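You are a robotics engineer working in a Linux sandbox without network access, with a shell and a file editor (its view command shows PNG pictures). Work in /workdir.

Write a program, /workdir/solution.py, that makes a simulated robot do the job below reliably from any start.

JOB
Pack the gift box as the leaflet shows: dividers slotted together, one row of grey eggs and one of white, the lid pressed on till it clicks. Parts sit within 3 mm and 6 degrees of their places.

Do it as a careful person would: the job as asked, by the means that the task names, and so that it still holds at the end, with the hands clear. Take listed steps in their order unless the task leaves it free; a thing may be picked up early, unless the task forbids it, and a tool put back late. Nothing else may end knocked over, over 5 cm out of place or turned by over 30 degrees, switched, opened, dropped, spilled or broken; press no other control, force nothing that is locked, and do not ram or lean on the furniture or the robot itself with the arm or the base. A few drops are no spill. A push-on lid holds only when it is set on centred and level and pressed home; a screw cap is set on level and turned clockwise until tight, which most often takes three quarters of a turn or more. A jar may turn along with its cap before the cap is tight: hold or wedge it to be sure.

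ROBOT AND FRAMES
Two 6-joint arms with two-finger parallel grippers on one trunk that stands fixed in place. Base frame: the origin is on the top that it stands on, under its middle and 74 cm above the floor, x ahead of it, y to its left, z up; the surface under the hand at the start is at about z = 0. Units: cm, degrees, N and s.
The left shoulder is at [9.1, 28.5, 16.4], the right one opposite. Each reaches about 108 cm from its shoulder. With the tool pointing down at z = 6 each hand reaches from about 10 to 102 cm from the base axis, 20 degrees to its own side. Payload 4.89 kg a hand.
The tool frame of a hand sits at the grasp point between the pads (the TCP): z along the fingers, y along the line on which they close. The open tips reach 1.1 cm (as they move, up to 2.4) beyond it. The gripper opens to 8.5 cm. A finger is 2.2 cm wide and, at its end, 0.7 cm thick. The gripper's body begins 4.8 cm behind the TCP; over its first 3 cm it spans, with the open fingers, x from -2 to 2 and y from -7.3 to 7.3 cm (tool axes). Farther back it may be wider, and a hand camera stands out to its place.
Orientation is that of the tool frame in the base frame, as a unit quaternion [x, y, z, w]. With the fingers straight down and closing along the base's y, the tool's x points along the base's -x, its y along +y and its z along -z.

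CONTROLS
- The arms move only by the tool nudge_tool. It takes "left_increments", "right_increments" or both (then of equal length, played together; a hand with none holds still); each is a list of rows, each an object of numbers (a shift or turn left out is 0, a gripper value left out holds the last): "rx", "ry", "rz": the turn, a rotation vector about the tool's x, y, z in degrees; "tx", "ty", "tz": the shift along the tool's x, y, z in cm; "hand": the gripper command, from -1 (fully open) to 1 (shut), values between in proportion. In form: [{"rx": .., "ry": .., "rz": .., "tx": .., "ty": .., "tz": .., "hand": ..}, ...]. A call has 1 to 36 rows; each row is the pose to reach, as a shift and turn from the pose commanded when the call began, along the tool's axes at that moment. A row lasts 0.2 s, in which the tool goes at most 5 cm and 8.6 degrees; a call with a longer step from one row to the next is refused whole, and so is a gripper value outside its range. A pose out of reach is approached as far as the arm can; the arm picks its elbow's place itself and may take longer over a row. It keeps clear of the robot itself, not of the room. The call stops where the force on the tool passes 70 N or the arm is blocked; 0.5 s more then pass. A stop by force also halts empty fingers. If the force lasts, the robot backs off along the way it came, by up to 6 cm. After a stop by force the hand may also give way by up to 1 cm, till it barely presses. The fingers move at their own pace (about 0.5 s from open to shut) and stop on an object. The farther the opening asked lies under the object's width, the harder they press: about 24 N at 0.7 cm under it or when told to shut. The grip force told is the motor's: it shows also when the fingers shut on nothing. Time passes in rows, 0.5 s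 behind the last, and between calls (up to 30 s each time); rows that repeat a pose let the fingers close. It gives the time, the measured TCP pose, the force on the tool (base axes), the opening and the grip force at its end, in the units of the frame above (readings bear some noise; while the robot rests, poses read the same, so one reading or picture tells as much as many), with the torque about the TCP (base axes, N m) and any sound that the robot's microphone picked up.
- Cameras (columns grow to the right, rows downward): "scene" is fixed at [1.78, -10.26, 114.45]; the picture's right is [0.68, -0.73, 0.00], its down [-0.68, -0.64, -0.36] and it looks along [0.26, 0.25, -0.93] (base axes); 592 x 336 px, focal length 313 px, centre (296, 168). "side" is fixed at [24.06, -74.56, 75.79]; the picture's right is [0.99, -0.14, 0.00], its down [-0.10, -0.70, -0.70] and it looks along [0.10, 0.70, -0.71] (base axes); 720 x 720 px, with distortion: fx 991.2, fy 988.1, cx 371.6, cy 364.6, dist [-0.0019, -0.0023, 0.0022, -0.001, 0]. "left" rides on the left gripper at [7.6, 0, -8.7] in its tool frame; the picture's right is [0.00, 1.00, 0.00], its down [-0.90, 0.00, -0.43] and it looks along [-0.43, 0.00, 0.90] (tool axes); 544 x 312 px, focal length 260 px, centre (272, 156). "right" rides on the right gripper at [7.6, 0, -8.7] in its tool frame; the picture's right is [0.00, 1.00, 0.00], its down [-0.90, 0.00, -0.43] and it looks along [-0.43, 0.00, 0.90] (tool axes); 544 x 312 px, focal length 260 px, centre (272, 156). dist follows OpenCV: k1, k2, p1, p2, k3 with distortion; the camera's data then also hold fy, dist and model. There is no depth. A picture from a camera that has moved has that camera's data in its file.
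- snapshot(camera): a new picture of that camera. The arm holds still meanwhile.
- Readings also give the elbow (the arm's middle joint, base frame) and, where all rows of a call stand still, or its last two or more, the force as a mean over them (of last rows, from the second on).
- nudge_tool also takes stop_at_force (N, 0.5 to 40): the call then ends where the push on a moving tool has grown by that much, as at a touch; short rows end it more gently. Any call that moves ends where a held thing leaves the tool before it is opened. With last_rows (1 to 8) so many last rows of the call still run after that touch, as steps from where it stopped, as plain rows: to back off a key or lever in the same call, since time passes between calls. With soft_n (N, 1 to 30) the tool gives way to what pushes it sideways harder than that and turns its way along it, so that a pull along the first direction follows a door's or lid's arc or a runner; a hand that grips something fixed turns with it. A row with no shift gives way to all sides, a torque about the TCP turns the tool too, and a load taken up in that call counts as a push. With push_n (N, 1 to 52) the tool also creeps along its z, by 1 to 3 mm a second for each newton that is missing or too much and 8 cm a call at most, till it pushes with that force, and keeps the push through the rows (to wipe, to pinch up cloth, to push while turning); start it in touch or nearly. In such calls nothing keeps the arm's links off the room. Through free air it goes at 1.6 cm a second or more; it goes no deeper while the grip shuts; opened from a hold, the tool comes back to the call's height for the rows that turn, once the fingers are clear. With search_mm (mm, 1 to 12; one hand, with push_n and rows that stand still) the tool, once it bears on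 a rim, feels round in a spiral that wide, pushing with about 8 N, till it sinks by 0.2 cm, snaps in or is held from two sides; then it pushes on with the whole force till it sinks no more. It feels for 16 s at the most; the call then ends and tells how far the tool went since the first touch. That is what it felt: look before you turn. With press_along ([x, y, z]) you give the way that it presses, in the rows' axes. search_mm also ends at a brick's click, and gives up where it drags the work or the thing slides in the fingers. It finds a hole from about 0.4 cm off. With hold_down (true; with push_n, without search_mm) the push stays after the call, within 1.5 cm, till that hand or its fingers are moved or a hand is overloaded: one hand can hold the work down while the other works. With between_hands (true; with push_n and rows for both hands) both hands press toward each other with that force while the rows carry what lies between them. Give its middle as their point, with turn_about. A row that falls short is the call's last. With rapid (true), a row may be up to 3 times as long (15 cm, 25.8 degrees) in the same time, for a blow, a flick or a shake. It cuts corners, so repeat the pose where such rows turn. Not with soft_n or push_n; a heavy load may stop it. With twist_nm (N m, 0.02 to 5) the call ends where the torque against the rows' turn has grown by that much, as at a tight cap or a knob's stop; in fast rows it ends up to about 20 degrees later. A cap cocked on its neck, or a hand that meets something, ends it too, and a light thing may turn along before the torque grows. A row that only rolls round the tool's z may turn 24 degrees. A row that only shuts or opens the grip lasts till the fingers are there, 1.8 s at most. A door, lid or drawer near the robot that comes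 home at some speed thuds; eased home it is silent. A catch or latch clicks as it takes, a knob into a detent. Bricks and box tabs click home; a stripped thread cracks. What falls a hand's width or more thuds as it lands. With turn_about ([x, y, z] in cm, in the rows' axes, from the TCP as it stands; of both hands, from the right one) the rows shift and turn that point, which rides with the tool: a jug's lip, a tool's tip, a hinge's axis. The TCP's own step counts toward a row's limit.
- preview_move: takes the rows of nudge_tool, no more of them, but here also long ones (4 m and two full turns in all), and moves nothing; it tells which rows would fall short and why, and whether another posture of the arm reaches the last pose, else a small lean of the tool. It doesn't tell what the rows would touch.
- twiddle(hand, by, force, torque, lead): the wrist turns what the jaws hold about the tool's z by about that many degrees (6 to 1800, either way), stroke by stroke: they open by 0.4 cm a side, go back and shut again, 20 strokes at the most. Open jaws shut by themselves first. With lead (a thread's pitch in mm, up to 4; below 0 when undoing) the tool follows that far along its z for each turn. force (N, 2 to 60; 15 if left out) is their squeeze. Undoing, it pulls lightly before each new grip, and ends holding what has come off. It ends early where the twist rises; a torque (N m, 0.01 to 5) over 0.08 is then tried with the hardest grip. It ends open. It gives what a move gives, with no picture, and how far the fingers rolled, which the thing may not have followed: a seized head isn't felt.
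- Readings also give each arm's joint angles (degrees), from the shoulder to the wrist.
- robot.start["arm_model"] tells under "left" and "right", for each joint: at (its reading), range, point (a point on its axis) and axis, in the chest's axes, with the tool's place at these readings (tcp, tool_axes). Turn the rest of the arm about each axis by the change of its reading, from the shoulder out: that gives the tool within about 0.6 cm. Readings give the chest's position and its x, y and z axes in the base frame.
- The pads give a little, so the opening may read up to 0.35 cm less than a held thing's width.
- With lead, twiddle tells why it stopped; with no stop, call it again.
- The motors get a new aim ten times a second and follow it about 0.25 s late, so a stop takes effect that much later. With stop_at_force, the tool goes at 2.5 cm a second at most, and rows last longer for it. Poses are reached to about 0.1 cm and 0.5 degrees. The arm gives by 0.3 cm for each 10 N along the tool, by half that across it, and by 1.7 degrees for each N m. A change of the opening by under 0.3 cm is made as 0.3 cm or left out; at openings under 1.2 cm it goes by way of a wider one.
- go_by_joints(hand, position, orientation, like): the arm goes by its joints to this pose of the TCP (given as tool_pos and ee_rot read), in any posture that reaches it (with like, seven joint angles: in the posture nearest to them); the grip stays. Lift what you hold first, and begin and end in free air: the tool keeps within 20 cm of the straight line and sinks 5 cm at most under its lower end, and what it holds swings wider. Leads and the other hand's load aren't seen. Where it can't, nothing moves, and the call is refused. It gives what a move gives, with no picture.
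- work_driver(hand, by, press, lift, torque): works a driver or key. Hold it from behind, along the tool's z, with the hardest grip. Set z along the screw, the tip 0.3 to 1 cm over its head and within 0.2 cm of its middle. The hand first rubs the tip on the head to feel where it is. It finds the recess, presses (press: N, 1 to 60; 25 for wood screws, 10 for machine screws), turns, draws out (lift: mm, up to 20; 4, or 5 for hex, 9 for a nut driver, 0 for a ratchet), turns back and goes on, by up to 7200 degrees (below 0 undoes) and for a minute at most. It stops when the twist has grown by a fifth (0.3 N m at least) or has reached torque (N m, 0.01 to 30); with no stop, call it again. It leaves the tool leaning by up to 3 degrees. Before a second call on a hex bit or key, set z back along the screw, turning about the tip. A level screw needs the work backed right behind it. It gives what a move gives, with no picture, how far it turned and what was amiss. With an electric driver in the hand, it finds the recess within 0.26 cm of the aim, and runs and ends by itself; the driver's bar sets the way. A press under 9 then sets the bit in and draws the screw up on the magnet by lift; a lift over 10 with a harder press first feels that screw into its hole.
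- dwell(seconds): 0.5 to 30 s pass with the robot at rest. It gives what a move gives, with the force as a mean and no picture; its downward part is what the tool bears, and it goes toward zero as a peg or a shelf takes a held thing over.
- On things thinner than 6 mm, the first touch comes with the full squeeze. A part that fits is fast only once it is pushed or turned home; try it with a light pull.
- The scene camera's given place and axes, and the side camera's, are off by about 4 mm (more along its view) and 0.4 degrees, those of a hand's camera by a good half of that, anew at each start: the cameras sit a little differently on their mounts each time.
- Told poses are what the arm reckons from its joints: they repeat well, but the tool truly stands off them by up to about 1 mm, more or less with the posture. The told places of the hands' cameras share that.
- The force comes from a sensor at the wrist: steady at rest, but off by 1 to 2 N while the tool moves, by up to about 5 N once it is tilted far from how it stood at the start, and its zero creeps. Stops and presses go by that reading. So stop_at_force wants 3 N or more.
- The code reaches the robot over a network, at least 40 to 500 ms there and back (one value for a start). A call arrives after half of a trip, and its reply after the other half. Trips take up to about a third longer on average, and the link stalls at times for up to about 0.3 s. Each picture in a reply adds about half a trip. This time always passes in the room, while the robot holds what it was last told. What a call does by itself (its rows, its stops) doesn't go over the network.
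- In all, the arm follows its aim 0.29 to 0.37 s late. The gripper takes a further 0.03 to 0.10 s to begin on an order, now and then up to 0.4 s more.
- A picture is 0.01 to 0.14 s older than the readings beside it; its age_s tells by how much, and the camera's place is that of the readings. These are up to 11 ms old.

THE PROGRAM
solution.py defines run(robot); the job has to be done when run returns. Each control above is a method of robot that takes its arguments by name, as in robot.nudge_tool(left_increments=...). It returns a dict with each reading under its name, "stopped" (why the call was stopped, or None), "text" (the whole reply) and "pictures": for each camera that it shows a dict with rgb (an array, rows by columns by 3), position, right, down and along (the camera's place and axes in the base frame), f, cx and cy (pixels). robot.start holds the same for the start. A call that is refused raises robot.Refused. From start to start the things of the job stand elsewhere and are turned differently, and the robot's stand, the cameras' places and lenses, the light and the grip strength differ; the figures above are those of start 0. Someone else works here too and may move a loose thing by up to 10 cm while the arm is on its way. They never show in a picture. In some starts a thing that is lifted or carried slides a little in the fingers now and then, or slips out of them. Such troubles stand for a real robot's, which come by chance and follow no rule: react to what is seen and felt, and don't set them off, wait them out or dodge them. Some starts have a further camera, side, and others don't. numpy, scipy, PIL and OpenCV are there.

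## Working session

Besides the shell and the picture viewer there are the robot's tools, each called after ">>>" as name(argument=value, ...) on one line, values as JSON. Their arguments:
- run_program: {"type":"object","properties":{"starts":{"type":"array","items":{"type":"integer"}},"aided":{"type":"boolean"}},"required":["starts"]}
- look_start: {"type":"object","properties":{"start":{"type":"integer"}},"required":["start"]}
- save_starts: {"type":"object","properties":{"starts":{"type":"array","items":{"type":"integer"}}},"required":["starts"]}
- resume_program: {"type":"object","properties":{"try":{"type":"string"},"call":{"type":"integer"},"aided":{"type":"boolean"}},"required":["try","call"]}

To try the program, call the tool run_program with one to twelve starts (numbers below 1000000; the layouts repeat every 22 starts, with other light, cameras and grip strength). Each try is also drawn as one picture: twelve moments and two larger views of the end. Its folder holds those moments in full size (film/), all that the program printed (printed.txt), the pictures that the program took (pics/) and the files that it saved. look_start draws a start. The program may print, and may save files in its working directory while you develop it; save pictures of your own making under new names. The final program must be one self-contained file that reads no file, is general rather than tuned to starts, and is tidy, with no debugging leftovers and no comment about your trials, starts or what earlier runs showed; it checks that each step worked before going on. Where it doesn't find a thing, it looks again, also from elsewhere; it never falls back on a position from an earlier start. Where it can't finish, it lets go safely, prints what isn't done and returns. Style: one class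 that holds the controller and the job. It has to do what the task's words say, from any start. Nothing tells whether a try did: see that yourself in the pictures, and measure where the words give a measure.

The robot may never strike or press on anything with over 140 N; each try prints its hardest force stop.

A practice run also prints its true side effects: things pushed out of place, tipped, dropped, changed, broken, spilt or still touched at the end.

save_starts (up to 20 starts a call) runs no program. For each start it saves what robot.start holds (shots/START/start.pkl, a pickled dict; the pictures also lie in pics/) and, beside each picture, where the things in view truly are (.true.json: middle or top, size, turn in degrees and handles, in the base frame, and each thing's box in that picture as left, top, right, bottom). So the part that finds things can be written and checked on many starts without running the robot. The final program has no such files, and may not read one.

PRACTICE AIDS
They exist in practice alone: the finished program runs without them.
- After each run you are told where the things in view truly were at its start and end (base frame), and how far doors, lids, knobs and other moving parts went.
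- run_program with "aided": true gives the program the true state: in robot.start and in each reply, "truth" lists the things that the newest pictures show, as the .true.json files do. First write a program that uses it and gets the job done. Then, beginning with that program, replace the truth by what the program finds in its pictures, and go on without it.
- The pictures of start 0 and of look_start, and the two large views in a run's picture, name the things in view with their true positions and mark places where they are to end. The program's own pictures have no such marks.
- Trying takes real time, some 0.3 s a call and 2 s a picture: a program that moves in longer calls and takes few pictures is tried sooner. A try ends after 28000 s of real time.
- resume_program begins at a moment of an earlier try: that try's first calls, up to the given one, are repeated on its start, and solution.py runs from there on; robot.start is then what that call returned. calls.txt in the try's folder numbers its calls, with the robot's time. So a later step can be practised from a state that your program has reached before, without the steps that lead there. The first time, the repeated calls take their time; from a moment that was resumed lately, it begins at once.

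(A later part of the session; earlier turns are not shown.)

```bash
        if self.shows(pictures, self.box) and ('lid', SPOTS[-1][1]) != self.spot:
            self.find_box(pictures)
        self.take_stock(pictures)

    # ---------------------------------------------------------------- choosing

    @staticmethod
    def grips(kind):
        """The ways to hold a thing: the hand's pose on it, the width held, a cost, and whether
        the thing can go into the box when so held."""
        options = []
        for pitch in (0, 12, -12, 24, -24, 36, -36):
            for flip in (0, 180):
                if kind in EGGS:
                    for turn in (0, 20, -20, 40, -40, 65, -65, 90):
                        width = 2 * np.hypot(2.25 * np.cos(np.radians(turn)), 2.75 * np.sin(np.radians(turn)))
                        for depth, cost in ((0.25, 0), (-0.85, 5)):
                            grip = backed((0, 0, 0, flip + turn, pitch, 0), tip_length(width) - depth)
                            options.append((grip, width, cost + abs(pitch) / 8 + min(abs(turn), 50) / 12, True))
                    continue
                along, height, width = HOLDS[kind]
                for roll in (0, 20, -20, 40, -40, 180) if kind in DIVIDERS else (0,):
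                    centre = compose((0, 0, 0, flip, 0, roll), (along, 0, height - 1.7, 0, pitch, 0))
                    options.append((backed(centre, 1.7), width, abs(pitch) / 3 + min(abs(roll), 60) / 4, roll != 180))
                for along in EDGE_HOLDS.get(kind, ()):
                    for roll in (90, -90, 70, -70, 110, -110):
                        centre = compose((along, 0, 0, 0, 0, roll), (0, 0, 0, flip, pitch, 0))
                        cost = 8 + abs(pitch) / 2 + abs(abs(roll) - 90) / 4
                        options.append((backed(centre, tip_length(2.8) - 0.3), 2.8, cost, False))
        return [np.array(column) for column in zip(*options)]

    def spare_room(self, hand, poses, opening, load=None):
        """The room that an arm has at each pose when the other one rests where it is best."""
        shared = [self.shared_room(hand, poses, opening, load, rest) for rest in self.rests(OTHER[hand])]
        return np.minimum(self.own_room(hand, poses, opening, load), np.max(shared, 0))

    def choose(self, things, spot):
        """The best thing, hand and grip for filling a spot of the box."""
        plans = []
        for thing in things:
            neighbours = [TOP, *self.blocks([t for t in (self.box, *self.inside(), *self.things) if t is not thing])]
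            options = self.grips(thing.kind)
            from_above = (matrix(thing.pose) @ matrix(options[0]))[:, 2, 2] > 0.7
            grips, widths, costs, direct = (column[from_above] for column in options)
            grasps = compose(thing.pose, grips)
            puts = [compose(compose(self.box.pose, spot), compose(flip, grips)) for flip in (np.zeros(6), HALF_TURN)]
            for hand in HANDS:
                pick = np.minimum(self.spare_room(hand, grasps, 6.5), self.spare_room(hand, backed(grasps, HOVER), 6.5))
                put = np.max([np.minimum(self.spare_room(hand, p, 5), self.spare_room(hand, raised(p, 7), 5))
                              for p in puts], 0)
                room = np.minimum(np.minimum(pick, np.where(direct, put, 9)), 1.5)
                for index in np.flatnonzero(room > -2.5):
                    grasp = grasps[index]
                    tried = sum(h == hand and np.all(np.abs(relative(grasp, pose)) < (1, 1, 0.6, 10, 8, 8))
                                for h, pose in self.failed)
                    for play in (2.0, 1.1, 0.6):
                        centres = self.arm(hand, grasp, widths[index] + play)[0]
                        gap = min(block_gaps(centres[:, JAWS:], RADII[JAWS:], neighbours)[0], 0.4)
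                        cost = (costs[index] - 3 * room[index] - 12 * gap + 40 * max(-gap, 0) + 2 / play
                                + 1.2 * (hand != self.active) + 6 * tried)
                        plans.append(SimpleNamespace(cost=cost, thing=thing, hand=hand, grip=grips[index],
                                                     width=widths[index], play=play, direct=direct[index]))
                        if gap == 0.4:
                            break
        if not plans:
            raise RuntimeError(f'no arm reaches the {NAMES[things[0].kind]}')
        return min(plans, key=lambda plan: plan.cost)

EOF
cat > src/p4.py <<'EOF'
    # ------------------------------------------------------------------ taking

    def follow_thing(self, plan):
        """Looks at the thing to be taken; tells how far the pose for grasping it has moved."""
        thing, before = plan.thing, compose(plan.thing.pose, plan.grip)
        if not self.track([self.look(plan.hand)], thing, LYING[thing.kind]):
            self.things = [t for t in self.things if t is not thing]
            raise RuntimeError(f'the {NAMES[thing.kind]} is no longer where it was seen')
        change = relative(before, compose(thing.pose, plan.grip))
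        return max(np.linalg.norm(change[:3]), abs(change[3]) / 15)

    def approach(self, things, spot):
        """Chooses what to take and how, and brings the open hand over it."""
        for _ in range(4):
            plan = self.choose(things, spot)
            self.active, grasp = plan.hand, compose(plan.thing.pose, plan.grip)
            self.failed.append((plan.hand, grasp))
            self.set_grip(plan.hand, plan.width + plan.play)
            self.travel(plan.hand, backed(grasp, HOVER), [grasp])
            if self.follow_thing(plan) < 0.8:
                return plan
            self.failed.pop()
        raise RuntimeError(f'the {NAMES[things[0].kind]} does not keep its place')

    def grasp(self, plan):
        """Goes down over a thing, makes sure that it is still there, and shuts the hand on it."""
        hand, thing = plan.hand, plan.thing
        self.straight(hand, backed(compose(thing.pose, plan.grip), 4.5), stop_at_force=8)
        if self.follow_thing(plan) > 1.5:
            raise RuntimeError(f'the {NAMES[thing.kind]} was moved')
        grasp = compose(thing.pose, plan.grip)
        self.straight(hand, backed(grasp, 3.5), stop_at_force=8)
        self.straight(hand, grasp, 0.5, stop_at_force=4)
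        if apart(self.pose(hand), grasp) > 0.5:
            raise RuntimeError(f'something is in the way beside the {NAMES[thing.kind]}')
        if self.follow_thing(plan) > 0.8:
            raise RuntimeError(f'the {NAMES[thing.kind]} was moved')
        self.set_grip(hand, 0)
        if not 0.55 * plan.width < self.opening(hand) < 1.1 * plan.width + 0.2:
            self.set_grip(hand, plan.width + plan.play)
            raise RuntimeError(f'the {hand} hand did not get hold of the {NAMES[thing.kind]}')
        grip = relative(self.pose(hand), thing.pose) * (1, 0, 1, 1, 1, 1)
        if thing.kind not in EGGS:
            grip[3::2] = 90 * np.round(grip[3::2] / 90)
        self.load[hand] = SimpleNamespace(kind=thing.kind, grip=grip, width=self.opening(hand), origin=self.pose(hand))
        self.things = [t for t in self.things if t is not thing]

    def pick(self, things, spot):
        """Takes up one of some things so that it can go to a spot; tells which hand holds it."""
        plan = self.approach(things, spot)
        self.grasp(plan)
        self.failed.pop()
        start = self.pose(plan.hand)
        self.follow(plan.hand, self.path([start, raised(start, 3), raised(backed(start, 5), 3)], 2))
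        return plan.hand if plan.direct else self.hand_over(plan.hand)

    def held(self, hand):
        load = self.load[hand]
        return SimpleNamespace(kind=load.kind, pose=compose(self.pose(hand), load.grip))

    def meetings(self, giver):
        """Poses of a divider in the air, each with a grip for the other hand, the best first."""
        taker, load = OTHER[giver], self.load[giver]
        plates = np.array([(x, y, 24, yaw, 0, roll) for x in (26, 33, 40) for y in (-12, 0, 12)
                           for yaw in range(0, 360, 30) for roll in (-90, -55, -35, 35, 55, 90)])
        gives, meetings = compose(plates, inverse(load.grip)), []
        along, height, _ = HOLDS[load.kind]
        for flip in (0, 180):
            grip = compose((0, 0, 0, flip, 0, 0), (along, 0, height, 0, 0, 0))
            takes = compose(plates, grip)
            room = [self.own_room(giver, gives, 4, load, FREE_HEIGHT), self.own_room(giver, backed(gives, HOVER), 4)]
            for poses in (takes, backed(takes, HOVER)):
                between = sphere_gaps(self.arm(taker, poses, 3)[0], RADII, self.arm(giver, gives, 3)[0], RADII)
                room += [self.own_room(taker, poses, 3, None, FREE_HEIGHT), between - 2]
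            upright = np.minimum(matrix(gives)[:, 2, 2], matrix(takes)[:, 2, 2])
            merit = np.minimum(room, 2).min(0) + np.minimum(room, 6).mean(0) / 2 + 3 * upright
            meetings += zip(merit, gives, [grip] * len(gives))
        return [(give, grip) for _, give, grip in sorted(meetings, key=lambda meeting: -meeting[0])[:6]]

    def hand_over(self, giver):
        """Passes a divider to the other hand, which takes it by its faces, the right way up."""
        taker, load = OTHER[giver], self.load[giver]
        self.set_grip(taker, 3)
        for give, grip in self.meetings(giver):
            self.travel(taker, self.rests(taker)[0]) if False else None
            if self.reach(giver, give) and self.reach(taker, backed(compose(self.held(giver).pose, grip), HOVER)):
                break
        else:
            raise RuntimeError('the hands cannot meet')
        for distance in (5, 0):
            plate = self.held(giver)
            if not self.track([self.look(hand) for hand in HANDS], plate, FALLEN):
                raise RuntimeError(f'the {NAMES[load.kind]} is not seen in the {giver} hand')
            load.grip = relative(self.pose(giver), plate.pose)
            if self.straight(taker, backed(compose(plate.pose, grip), distance), 1, stop_at_force=5):
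                raise RuntimeError('the hands touched')
        self.set_grip(taker, 0)
        if not 0.15 < self.opening(taker) < 0.5:
            self.set_grip(taker, 3)
            raise RuntimeError(f'the {taker} hand did not get hold of the {NAMES[load.kind]}')
        self.load[giver] = None
        self.load[taker] = SimpleNamespace(kind=load.kind, grip=inverse(grip), width=self.opening(taker), origin=None)
        self.active = taker
        self.set_grip(giver, load.width + 1.5)
        self.straight(giver, backed(self.pose(giver), HOVER))
        return taker

    # ----------------------------------------------------------------- placing

    def putting(self, hand, spot):
        """The pose of a hand whose load is at a spot of the box."""
        return compose(compose(self.box.pose, spot), inverse(self.load[hand].grip))

    def measure(self, hand, side_view):
        """Measures how a load sits in its hand and where the box lies under it. A side view from
        the other hand is tied in by what both cameras see: the box, or the lid that covers it."""
        held, own = self.held(hand), [self.look(hand)]
        if held.kind == 'lid':
            found = self.track(own, held, HELD['lid'])
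            tie = SimpleNamespace(kind='lid', pose=held.pose)
        else:
            self.find_box(own)
            tie = SimpleNamespace(kind='box', pose=self.box.pose)
        reference = tie.pose
        if side_view and self.track(side_view, tie, LYING[tie.kind]):
            side_view[0].pose = compose(reference, relative(tie.pose, side_view[0].pose))
        if held.kind != 'lid':
            found = self.track(own + side_view, held, HELD[held.kind])
        elif side_view:
            self.find_box(side_view)
        if not found:
            raise RuntimeError(f'the {NAMES[held.kind]} is not seen in the {hand} hand')
        self.load[hand].grip = relative(self.pose(hand), held.pose)

    def align(self, hand, spot):
        """Brings a load to rest just over a spot."""
        kind, other = self.load[hand].kind, OTHER[hand]
        side_view = []
        for _ in range(3):
            goal = self.putting(hand, spot)
            self.travel(hand, raised(goal, 8), [goal])
            if kind not in EGGS:
                place = raised(compose(self.box.pose, spot), 3)
                yaws = place[3] + np.add.outer((90, 270), (0, -20, 20, -40, 40)).ravel()
                side_view = self.view(other, place, 32, yaws, (-30, -20, -40, -8))
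            self.measure(hand, side_view)
            if apart(self.putting(hand, spot), goal) < 2:
                break
        for _ in range(3):
            goal = self.putting(hand, spot)
            self.straight(hand, raised(goal, 2.4 if kind == 'lid' else 3.7), stop_at_force=8)
            self.measure(hand, [self.look(other)] if side_view and kind != 'lid' else [])
            if apart(self.putting(hand, spot), goal) < 0.25:
                break

    def hook_in(self, hand, spot):
        """Leads the end of the long divider that the camera sees between its ribs and up to the
        wall, so that the other end is sure to clear the wall too."""
        end = -np.sign(np.cos(np.radians(self.load[hand].grip[3])))
        corner = np.array([9.25 * end, 0, -1.4, 0, 0, 0])
        for inward, height, slope in ((0.25, 3.5, 5), (0.25, 2.15, 5), (-0.15, 2.15, 5), (-0.15, 2.15, 0)):
            tilted = compose(corner + (-inward * end, 0, height, 0, slope * end, 0), -corner)
            if self.straight(hand, self.putting(hand, compose(spot, tilted)), 0.4, stop_at_force=6):
                return False
        return True

    def lower(self, hand, spot):
        """Lowers a load into a spot; tells whether it went home."""
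        kind, goal = self.load[hand].kind, self.putting(hand, spot)
        if kind == 'long':
            if not self.hook_in(hand, spot):
                return False
        else:
            self.straight(hand, np.r_[goal[:2], self.pose(hand)[2], goal[3:]])
        if kind in EGGS:
            tips = (self.arm(hand, goal, self.opening(hand))[0][0, FINGERS:, 2] - RADII[FINGERS:]).min()
            goal = raised(goal, max(RIM - tips, 0))
            self.straight(hand, goal, 0.5, stop_at_force=5)
            return self.pose(hand)[2] - goal[2] < 0.6
        self.clicked = False
        self.straight(hand, raised(goal, -0.3), 0.3, stop_at_force=6)
        if self.pose(hand)[2] - goal[2] > 0.9:
            return False
        self.rise(hand, -1.8, 0.2, stop_at_force=28 if kind == 'lid' else 12)
        return self.clicked if kind == 'lid' else self.pose(hand)[2] - goal[2] < 0.35

    def let_go(self, hand):
        self.things.append(self.held(hand))
        load, self.load[hand] = self.load[hand], None
        self.set_grip(hand, load.width + (0.6 if load.kind in EGGS else 1.3))
        self.rise(hand, 8)

    def place(self, hand, spot):
        """Puts a load into a spot, either way round, and lets go."""
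        def comfort(way):
            goal = self.putting(hand, way)
            room = self.spare_room(hand, [goal, raised(goal, 8)], self.opening(hand), self.load[hand]).min()
            return min(room, 1.5) - abs(wrap(goal[3] - self.pose(hand)[3])) / 400

        spot = max(spot, compose(spot, HALF_TURN), key=comfort)
        for x, y in ((0, 0), (0, 0), (0.1, 0.08), (-0.1, -0.08), (-0.1, 0.08), (0.1, -0.08)):
            self.align(hand, spot)
            if self.lower(hand, compose(spot, (x, y, 0, 0, 0, 0))):
                return self.let_go(hand)
            self.rise(hand, 4, 1)
        raise RuntimeError(f'the {NAMES[self.load[hand].kind]} does not go into its place')

    # ----------------------------------------------------------------- the job

    def loose(self, kind, place=None, distance=np.inf):
        return [t for t in self.things if t.kind == kind and (place is None or apart(t.pose, place) < distance)]

    def seated(self, kind, spot):
        """Whether a part sits rightly in a spot, as seen from two sides."""
        for thing in self.loose(kind, compose(self.box.pose, spot), 1.5):
            pitches = (12, 0, 25) if kind in EGGS else (-12, 0, 12, 25)
            pictures = self.look_around(thing.pose, 26, thing.pose[3] + np.array([90, 270]), pitches)
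            if kind != 'lid':
                self.find_box(pictures)
            if not self.track(pictures, thing, LYING[kind] if kind in EGGS else FALLEN):
                raise RuntimeError(f'the {NAMES[kind]} is not seen where it was put')
            x, y, z, yaw, pitch, _ = relative(compose(self.box.pose, spot), thing.pose)
            yaw = abs(wrap(yaw, 180))
            if kind in EGGS:
                right = np.hypot(x, y) < 0.27 and z < 0.6 and yaw < 4.5
            else:
                right = np.hypot(x, y) < 0.4 and z < 0.3 and yaw < 3 and abs(pitch) < 2.5
            if right and (kind != 'lid' or self.clicked):
                self.things = [t for t in self.things if t is not thing]
                return True
        return False

    def install(self, kind, spot):
        """Fetches a part and puts it into a spot. One that lies wrongly there is taken first."""
        def candidates():
            return self.loose(kind, compose(self.box.pose, spot), 4.4 if kind in EGGS else 11) or self.loose(kind)

        if not candidates():
            self.survey()
        things = candidates()
        if things and kind in DIVIDERS:
            first = things[0].pose
            self.study(first)
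            things = sorted(candidates(), key=lambda t: apart(t.pose, first))[:1]
        if not things:
            raise RuntimeError(f'no {NAMES[kind]} is seen')
        self.place(self.pick(things, spot), spot)

    def free_hands(self):
        """Sets down what a hand still holds, and lifts the hands clear."""
        for hand in HANDS:
            if self.pose(hand)[2] < 14:
                self.rise(hand, 16 - self.pose(hand)[2])
        for hand in HANDS:
            if self.load[hand]:
                self.set_down(hand)

    def set_down(self, hand):
        origin = self.load[hand].origin
        self.travel(hand, raised(origin, 8), [origin])
        self.straight(hand, origin, 0.5, stop_at_force=4)
        self.let_go(hand)

    def fill(self, kind, spot):
        """Sees to it that a spot holds its part; tells whether it does."""
        self.spot, troubled = (kind, spot), False
        for _ in range(10):
            try:
                if troubled:
                    self.free_hands()
                    if not self.uncalibrated:
                        self.study(self.pose(self.active))
                troubled = False
                if self.uncalibrated:
                    self.survey()
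                if self.seated(kind, spot):
                    self.packed.add((kind, spot))
                    return True
                self.install(kind, spot)
            except (RuntimeError, self.robot.Refused) as setback:
                print(f'Setback: {setback}.')
                troubled = True
        return False

    def pack(self):
        for hand in HANDS:
            self.rise(hand, 38 - self.pose(hand)[2], 4)
        for kind, spot in SPOTS:
            if not self.fill(kind, spot):
                print('Not done:', ', '.join(NAMES[k] for k, s in SPOTS if (k, s) not in self.packed))
                break
        self.free_hands()


def run(robot):
    Packer(robot).pack()
EOF
python - <<'EOF'
s=open('/workdir/src/p2.py').read()
s=s.replace("def search(self, pictures, kind, masks, freedom):","def search(self, pictures, kind, masks):").replace("spread = np.array(freedom, float)","spread = np.array(UNKNOWN[kind], float)")
open('/workdir/src/p2.py','w').write(s)
EOF
cat > src/dbg.py <<'EOF'


# ---- debugging layer (not part of the final program)
import pickle, traceback, time
KIND = {'long divider': 'long', 'short divider': 'short', 'grey duck egg': 'grey', 'white duck egg': 'white', 'clear lid': 'lid', 'gift box': 'box', 'leaflet': 'leaflet'}
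def true_thing(t):
    k = KIND.get(t['name'])
    if k is None: return None
    p = np.r_[t['centre'], t['yaw'], 0, 0].astype(float)
    if k == 'box': p[2] -= 1.7
    if k == 'lid': p[2] -= 3.1
    if k in EGGS and p[2] < 2.35: p[2] = 2.25
    if k == 'leaflet': p = compose(p + (0, 0, -p[2], 90, 0, 0), (-9.65, 0, 0, 0, 0, 0))
    return SimpleNamespace(kind=k, pose=p, tilt=t['tilt'])
class Spy:
    def __init__(s, robot): s.r = robot; s.start = robot.start; s.Refused = robot.Refused; s.calls = 0
    def snapshot(s, camera): s.calls += 1; s.last = s.r.snapshot(camera=camera); return s.last
    def nudge_tool(s, **k): s.calls += 1; return s.r.nudge_tool(**k)
    def preview_move(s, **k): s.calls += 1; return s.r.preview_move(**k)
F = lambda v, n=2: '[' + ' '.join(f'{x:.{n}f}' for x in v) + ']'
class Logged(Packer):
    def __init__(self, robot):
        super().__init__(Spy(robot)); self.shots = []; self.log = open('log.txt', 'w'); self.stack = []; self.truth = []; self.fits = []
    def say(self, *a): print(f"{self.reading['time']:6.1f} c{self.robot.calls} p{len(self.shots) - 1}", *a, file=self.log, flush=True)
    def look(self, hand):
        q = super().look(hand); r = self.robot.last
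        p = dict(r['pictures'][hand]); p['png'] = cv2.imencode('.png', p.pop('rgb'))[1]
        q.truth = self.truth = [t for t in map(true_thing, r.get('truth') or []) if t]; q.index = len(self.shots)
        p.update(label='/'.join(self.stack[-2:]), hand=hand, reading={**{k: v for k, v in self.reading.items() if k not in ('pictures', 'text')}, 'truth': r.get('truth')},
                 load=self.load[hand] and (self.load[hand].kind, self.load[hand].grip), loads={h: l and vars(l).copy() for h, l in self.load.items()}, tint=self.tint[hand])
        self.shots.append(p); return q
    def error(self, kind, pose, pictures=None):
        T = [t for t in ([t for p in pictures for t in p.truth] if pictures else self.truth) if t.kind == kind]
        if not T: return ''
        t = min(T, key=lambda t: apart(t.pose, pose)); tp = t.pose.copy(); tp[3] = pose[3] + wrap(tp[3] - pose[3], 180)
        return 'err ' + F(relative(tp, pose)[:4]) + f' tilt {t.tilt}'
    def track(self, pictures, thing, freedom):
        before = thing.pose.copy(); ok = super().track(pictures, thing, freedom); pose, support = self.last_fit
        self.fits.append(dict(pics=[p.index for p in pictures], poses=[p.pose for p in pictures], kind=thing.kind, before=before, freedom=freedom, pose=pose, support=support, mount=dict(self.mount), where='/'.join(self.stack[-2:])))
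        self.say('   ', '/'.join(self.stack[-2:]), thing.kind, f'n{len(pictures)}', 'OK' if ok else 'NO', f'{support:.2f}', F(pose, 1), self.error(thing.kind, pose, pictures)); return ok
    def best_fit(self, *a, **k):
        self.last_fit = super().best_fit(*a, **k); return self.last_fit
    def nudge(self, hand, rows, **o):
        r = super().nudge(hand, rows, **o)
        if r or self.reading.get('heard'): self.say('    stop', self.stack[-1:], hand, o, F(self.pose(hand)), self.reading.get('heard', ''), '' if not r or 'as much as was asked' in r else r[:110])
        return r
def wrapped(name, after=None):
    def method(self, *a, **k):
        self.stack.append(name); t0 = time.process_time()
        try:
            r = getattr(Packer, name)(self, *a, **k)
            if after: self.say(name, after(self, r, *a), f'cpu {time.process_time() - t0:.0f}')
            return r
        except (RuntimeError, self.robot.Refused) as e:
            if not hasattr(e, 'told'): e.told = 1; self.say('SETBACK in', self.stack, e)
            raise
        finally: self.stack.pop()
    setattr(Logged, name, method)
for name in ('study', 'measure', 'align', 'approach', 'free_hands', 'set_down', 'hook_in'): wrapped(name)
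wrapped('survey', lambda s, r: F(s.leaflet.pose, 1) if s.leaflet else 'NO LEAFLET')
wrapped('calibrate', lambda s, r, h: f'{h} {F(s.box.pose)} {s.error("box", s.box.pose)} {F(pose_of(s.mount[h]))}')
wrapped('take_stock', lambda s, r, p: ''.join(f'\n        {t.kind} {F(t.pose, 1)} {s.error(t.kind, t.pose, p)}' for t in s.things))
wrapped('choose', lambda s, r, *a: f'{r.thing.kind} {r.hand} grip {F(r.grip, 1)} play {r.play} cost {r.cost:.1f} direct {r.direct}')
wrapped('grasp', lambda s, r, p: f'opening {s.opening(p.hand)} {F(s.load[p.hand].grip)}')
wrapped('hand_over', lambda s, r, h: f'{F(s.pose(h), 0)} {F(s.pose(r), 0)}')
wrapped('lower', lambda s, r, h, spot: f'{r} off {F(relative(compose(s.box.pose, spot), s.held(h).pose))}')
wrapped('seated', lambda s, r, k, spot: f'{k} {r}')
wrapped('fill', lambda s, r, k, spot: f'======== {k} {spot[:2]} {r}')
def run(robot):
    p = Logged(robot)
    try: p.pack()
    finally: pickle.dump(p.shots, open('shots.pkl', 'wb')); pickle.dump(p.fits, open('fits.pkl', 'wb'))
EOF
cat > src/build.sh <<'EOF'
cd /workdir/src; cat p0.py k.py pc.py p1.py p2.py p3.py p4.py $@ > ../solution.py
EOF
sh src/build.sh dbg.py; python -c "import solution"; wc solution.py
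```

```text
 1251  8469 70729 solution.py
```

>>> run_program(starts=[0], aided=true)

```text
start 0: the program ran to its end; ended at 1458 s after 570 calls; force stops 0; side effects: none; picture: runs/010_start0/film.png
truly, at the start (base frame, cm): gift box middle [30.4, 0.1, 1.7], turned 103.0 degrees; long divider middle [48.9, -25.0, 2.4], turned -87.0 degrees; short divider middle [40.5, -25.4, 2.4], turned -87.0 degrees; short divider middle [44.7, -25.2, 2.4], turned -87.0 degrees; grey duck egg middle [34.9, 40.1, 2.3], turned -92.0 degrees; grey duck egg middle [45.5, 26.6, 2.3], turned 21.0 degrees; grey duck egg middle [7.9, 26.6, 2.3], turned 161.0 degrees; white duck egg middle [21.4, 45.3, 2.3], turned -128.0 degrees; white duck egg middle [16.9, 16.0, 2.3], turned 25.0 degrees; white duck egg middle [44.7, 5.4, 2.3], turned 56.0 degrees; clear lid middle [15.2, -26.8, 3.1], turned 163.0 degrees; leaflet middle [64.1, 0.0, 13.3], turned -90.0 degrees; divider stand middle [44.7, -25.2, 1.0], turned -87.0 degrees
truly, at the end (base frame, cm): gift box middle [30.2, 0.3, 1.7], turned 106.0 degrees; long divider middle [30.2, 0.3, 1.8], turned -74.0 degrees; short divider middle [31.0, -2.7, 1.8], turned -164.0 degrees; short divider middle [29.3, 3.3, 1.8], turned -164.0 degrees; grey duck egg middle [27.7, -0.7, 2.7], turned -73.0 degrees; grey duck egg middle [26.0, 5.6, 2.7], turned 104.0 degrees; grey duck egg middle [29.3, -6.4, 2.7], turned 108.0 degrees; white duck egg middle [21.4, 45.3, 2.3], turned -128.0 degrees; white duck egg middle [16.9, 16.0, 2.3], turned 25.0 degrees; white duck egg middle [44.7, 5.4, 2.3], turned 56.0 degrees; clear lid middle [15.2, -26.8, 3.1], turned 163.0 degrees; egg flat middle [32.2, 27.0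, 0.6], turned -90.0 degrees; divider stand middle [44.7, -25.2, 1.0], turned -87.0 degrees; leaflet middle [64.1, 0.0, 13.3], turned -90.0 degrees; purple lollipop middle [39.4, 85.9, 5.1], turned -90.0 degrees; orange lollipop middle [34.6, 85.9, 5.1], turned -90.0 degrees
Setback: the short divider is no longer where it was seen.
Setback: the short divider was moved.
Setback: the right hand did not get hold of the grey egg.
Setback: the right hand did not get hold of the grey egg.
Setback: the right hand did not get hold of the grey egg.
Setback: the right hand did not get hold of the grey egg.
Setback: the left hand did not get hold of the grey egg.
Setback: the left hand did not get hold of the grey egg.
Setback: the left hand did not get hold of the grey egg.
Setback: the left hand did not get hold of the grey egg.
Setback: the left hand did not get hold of the grey egg.
Setback: the left hand did not get hold of the grey egg.
Setback: the right hand did not get hold of the grey egg.
Not done: grey egg, white egg, white egg, white egg, lid
```

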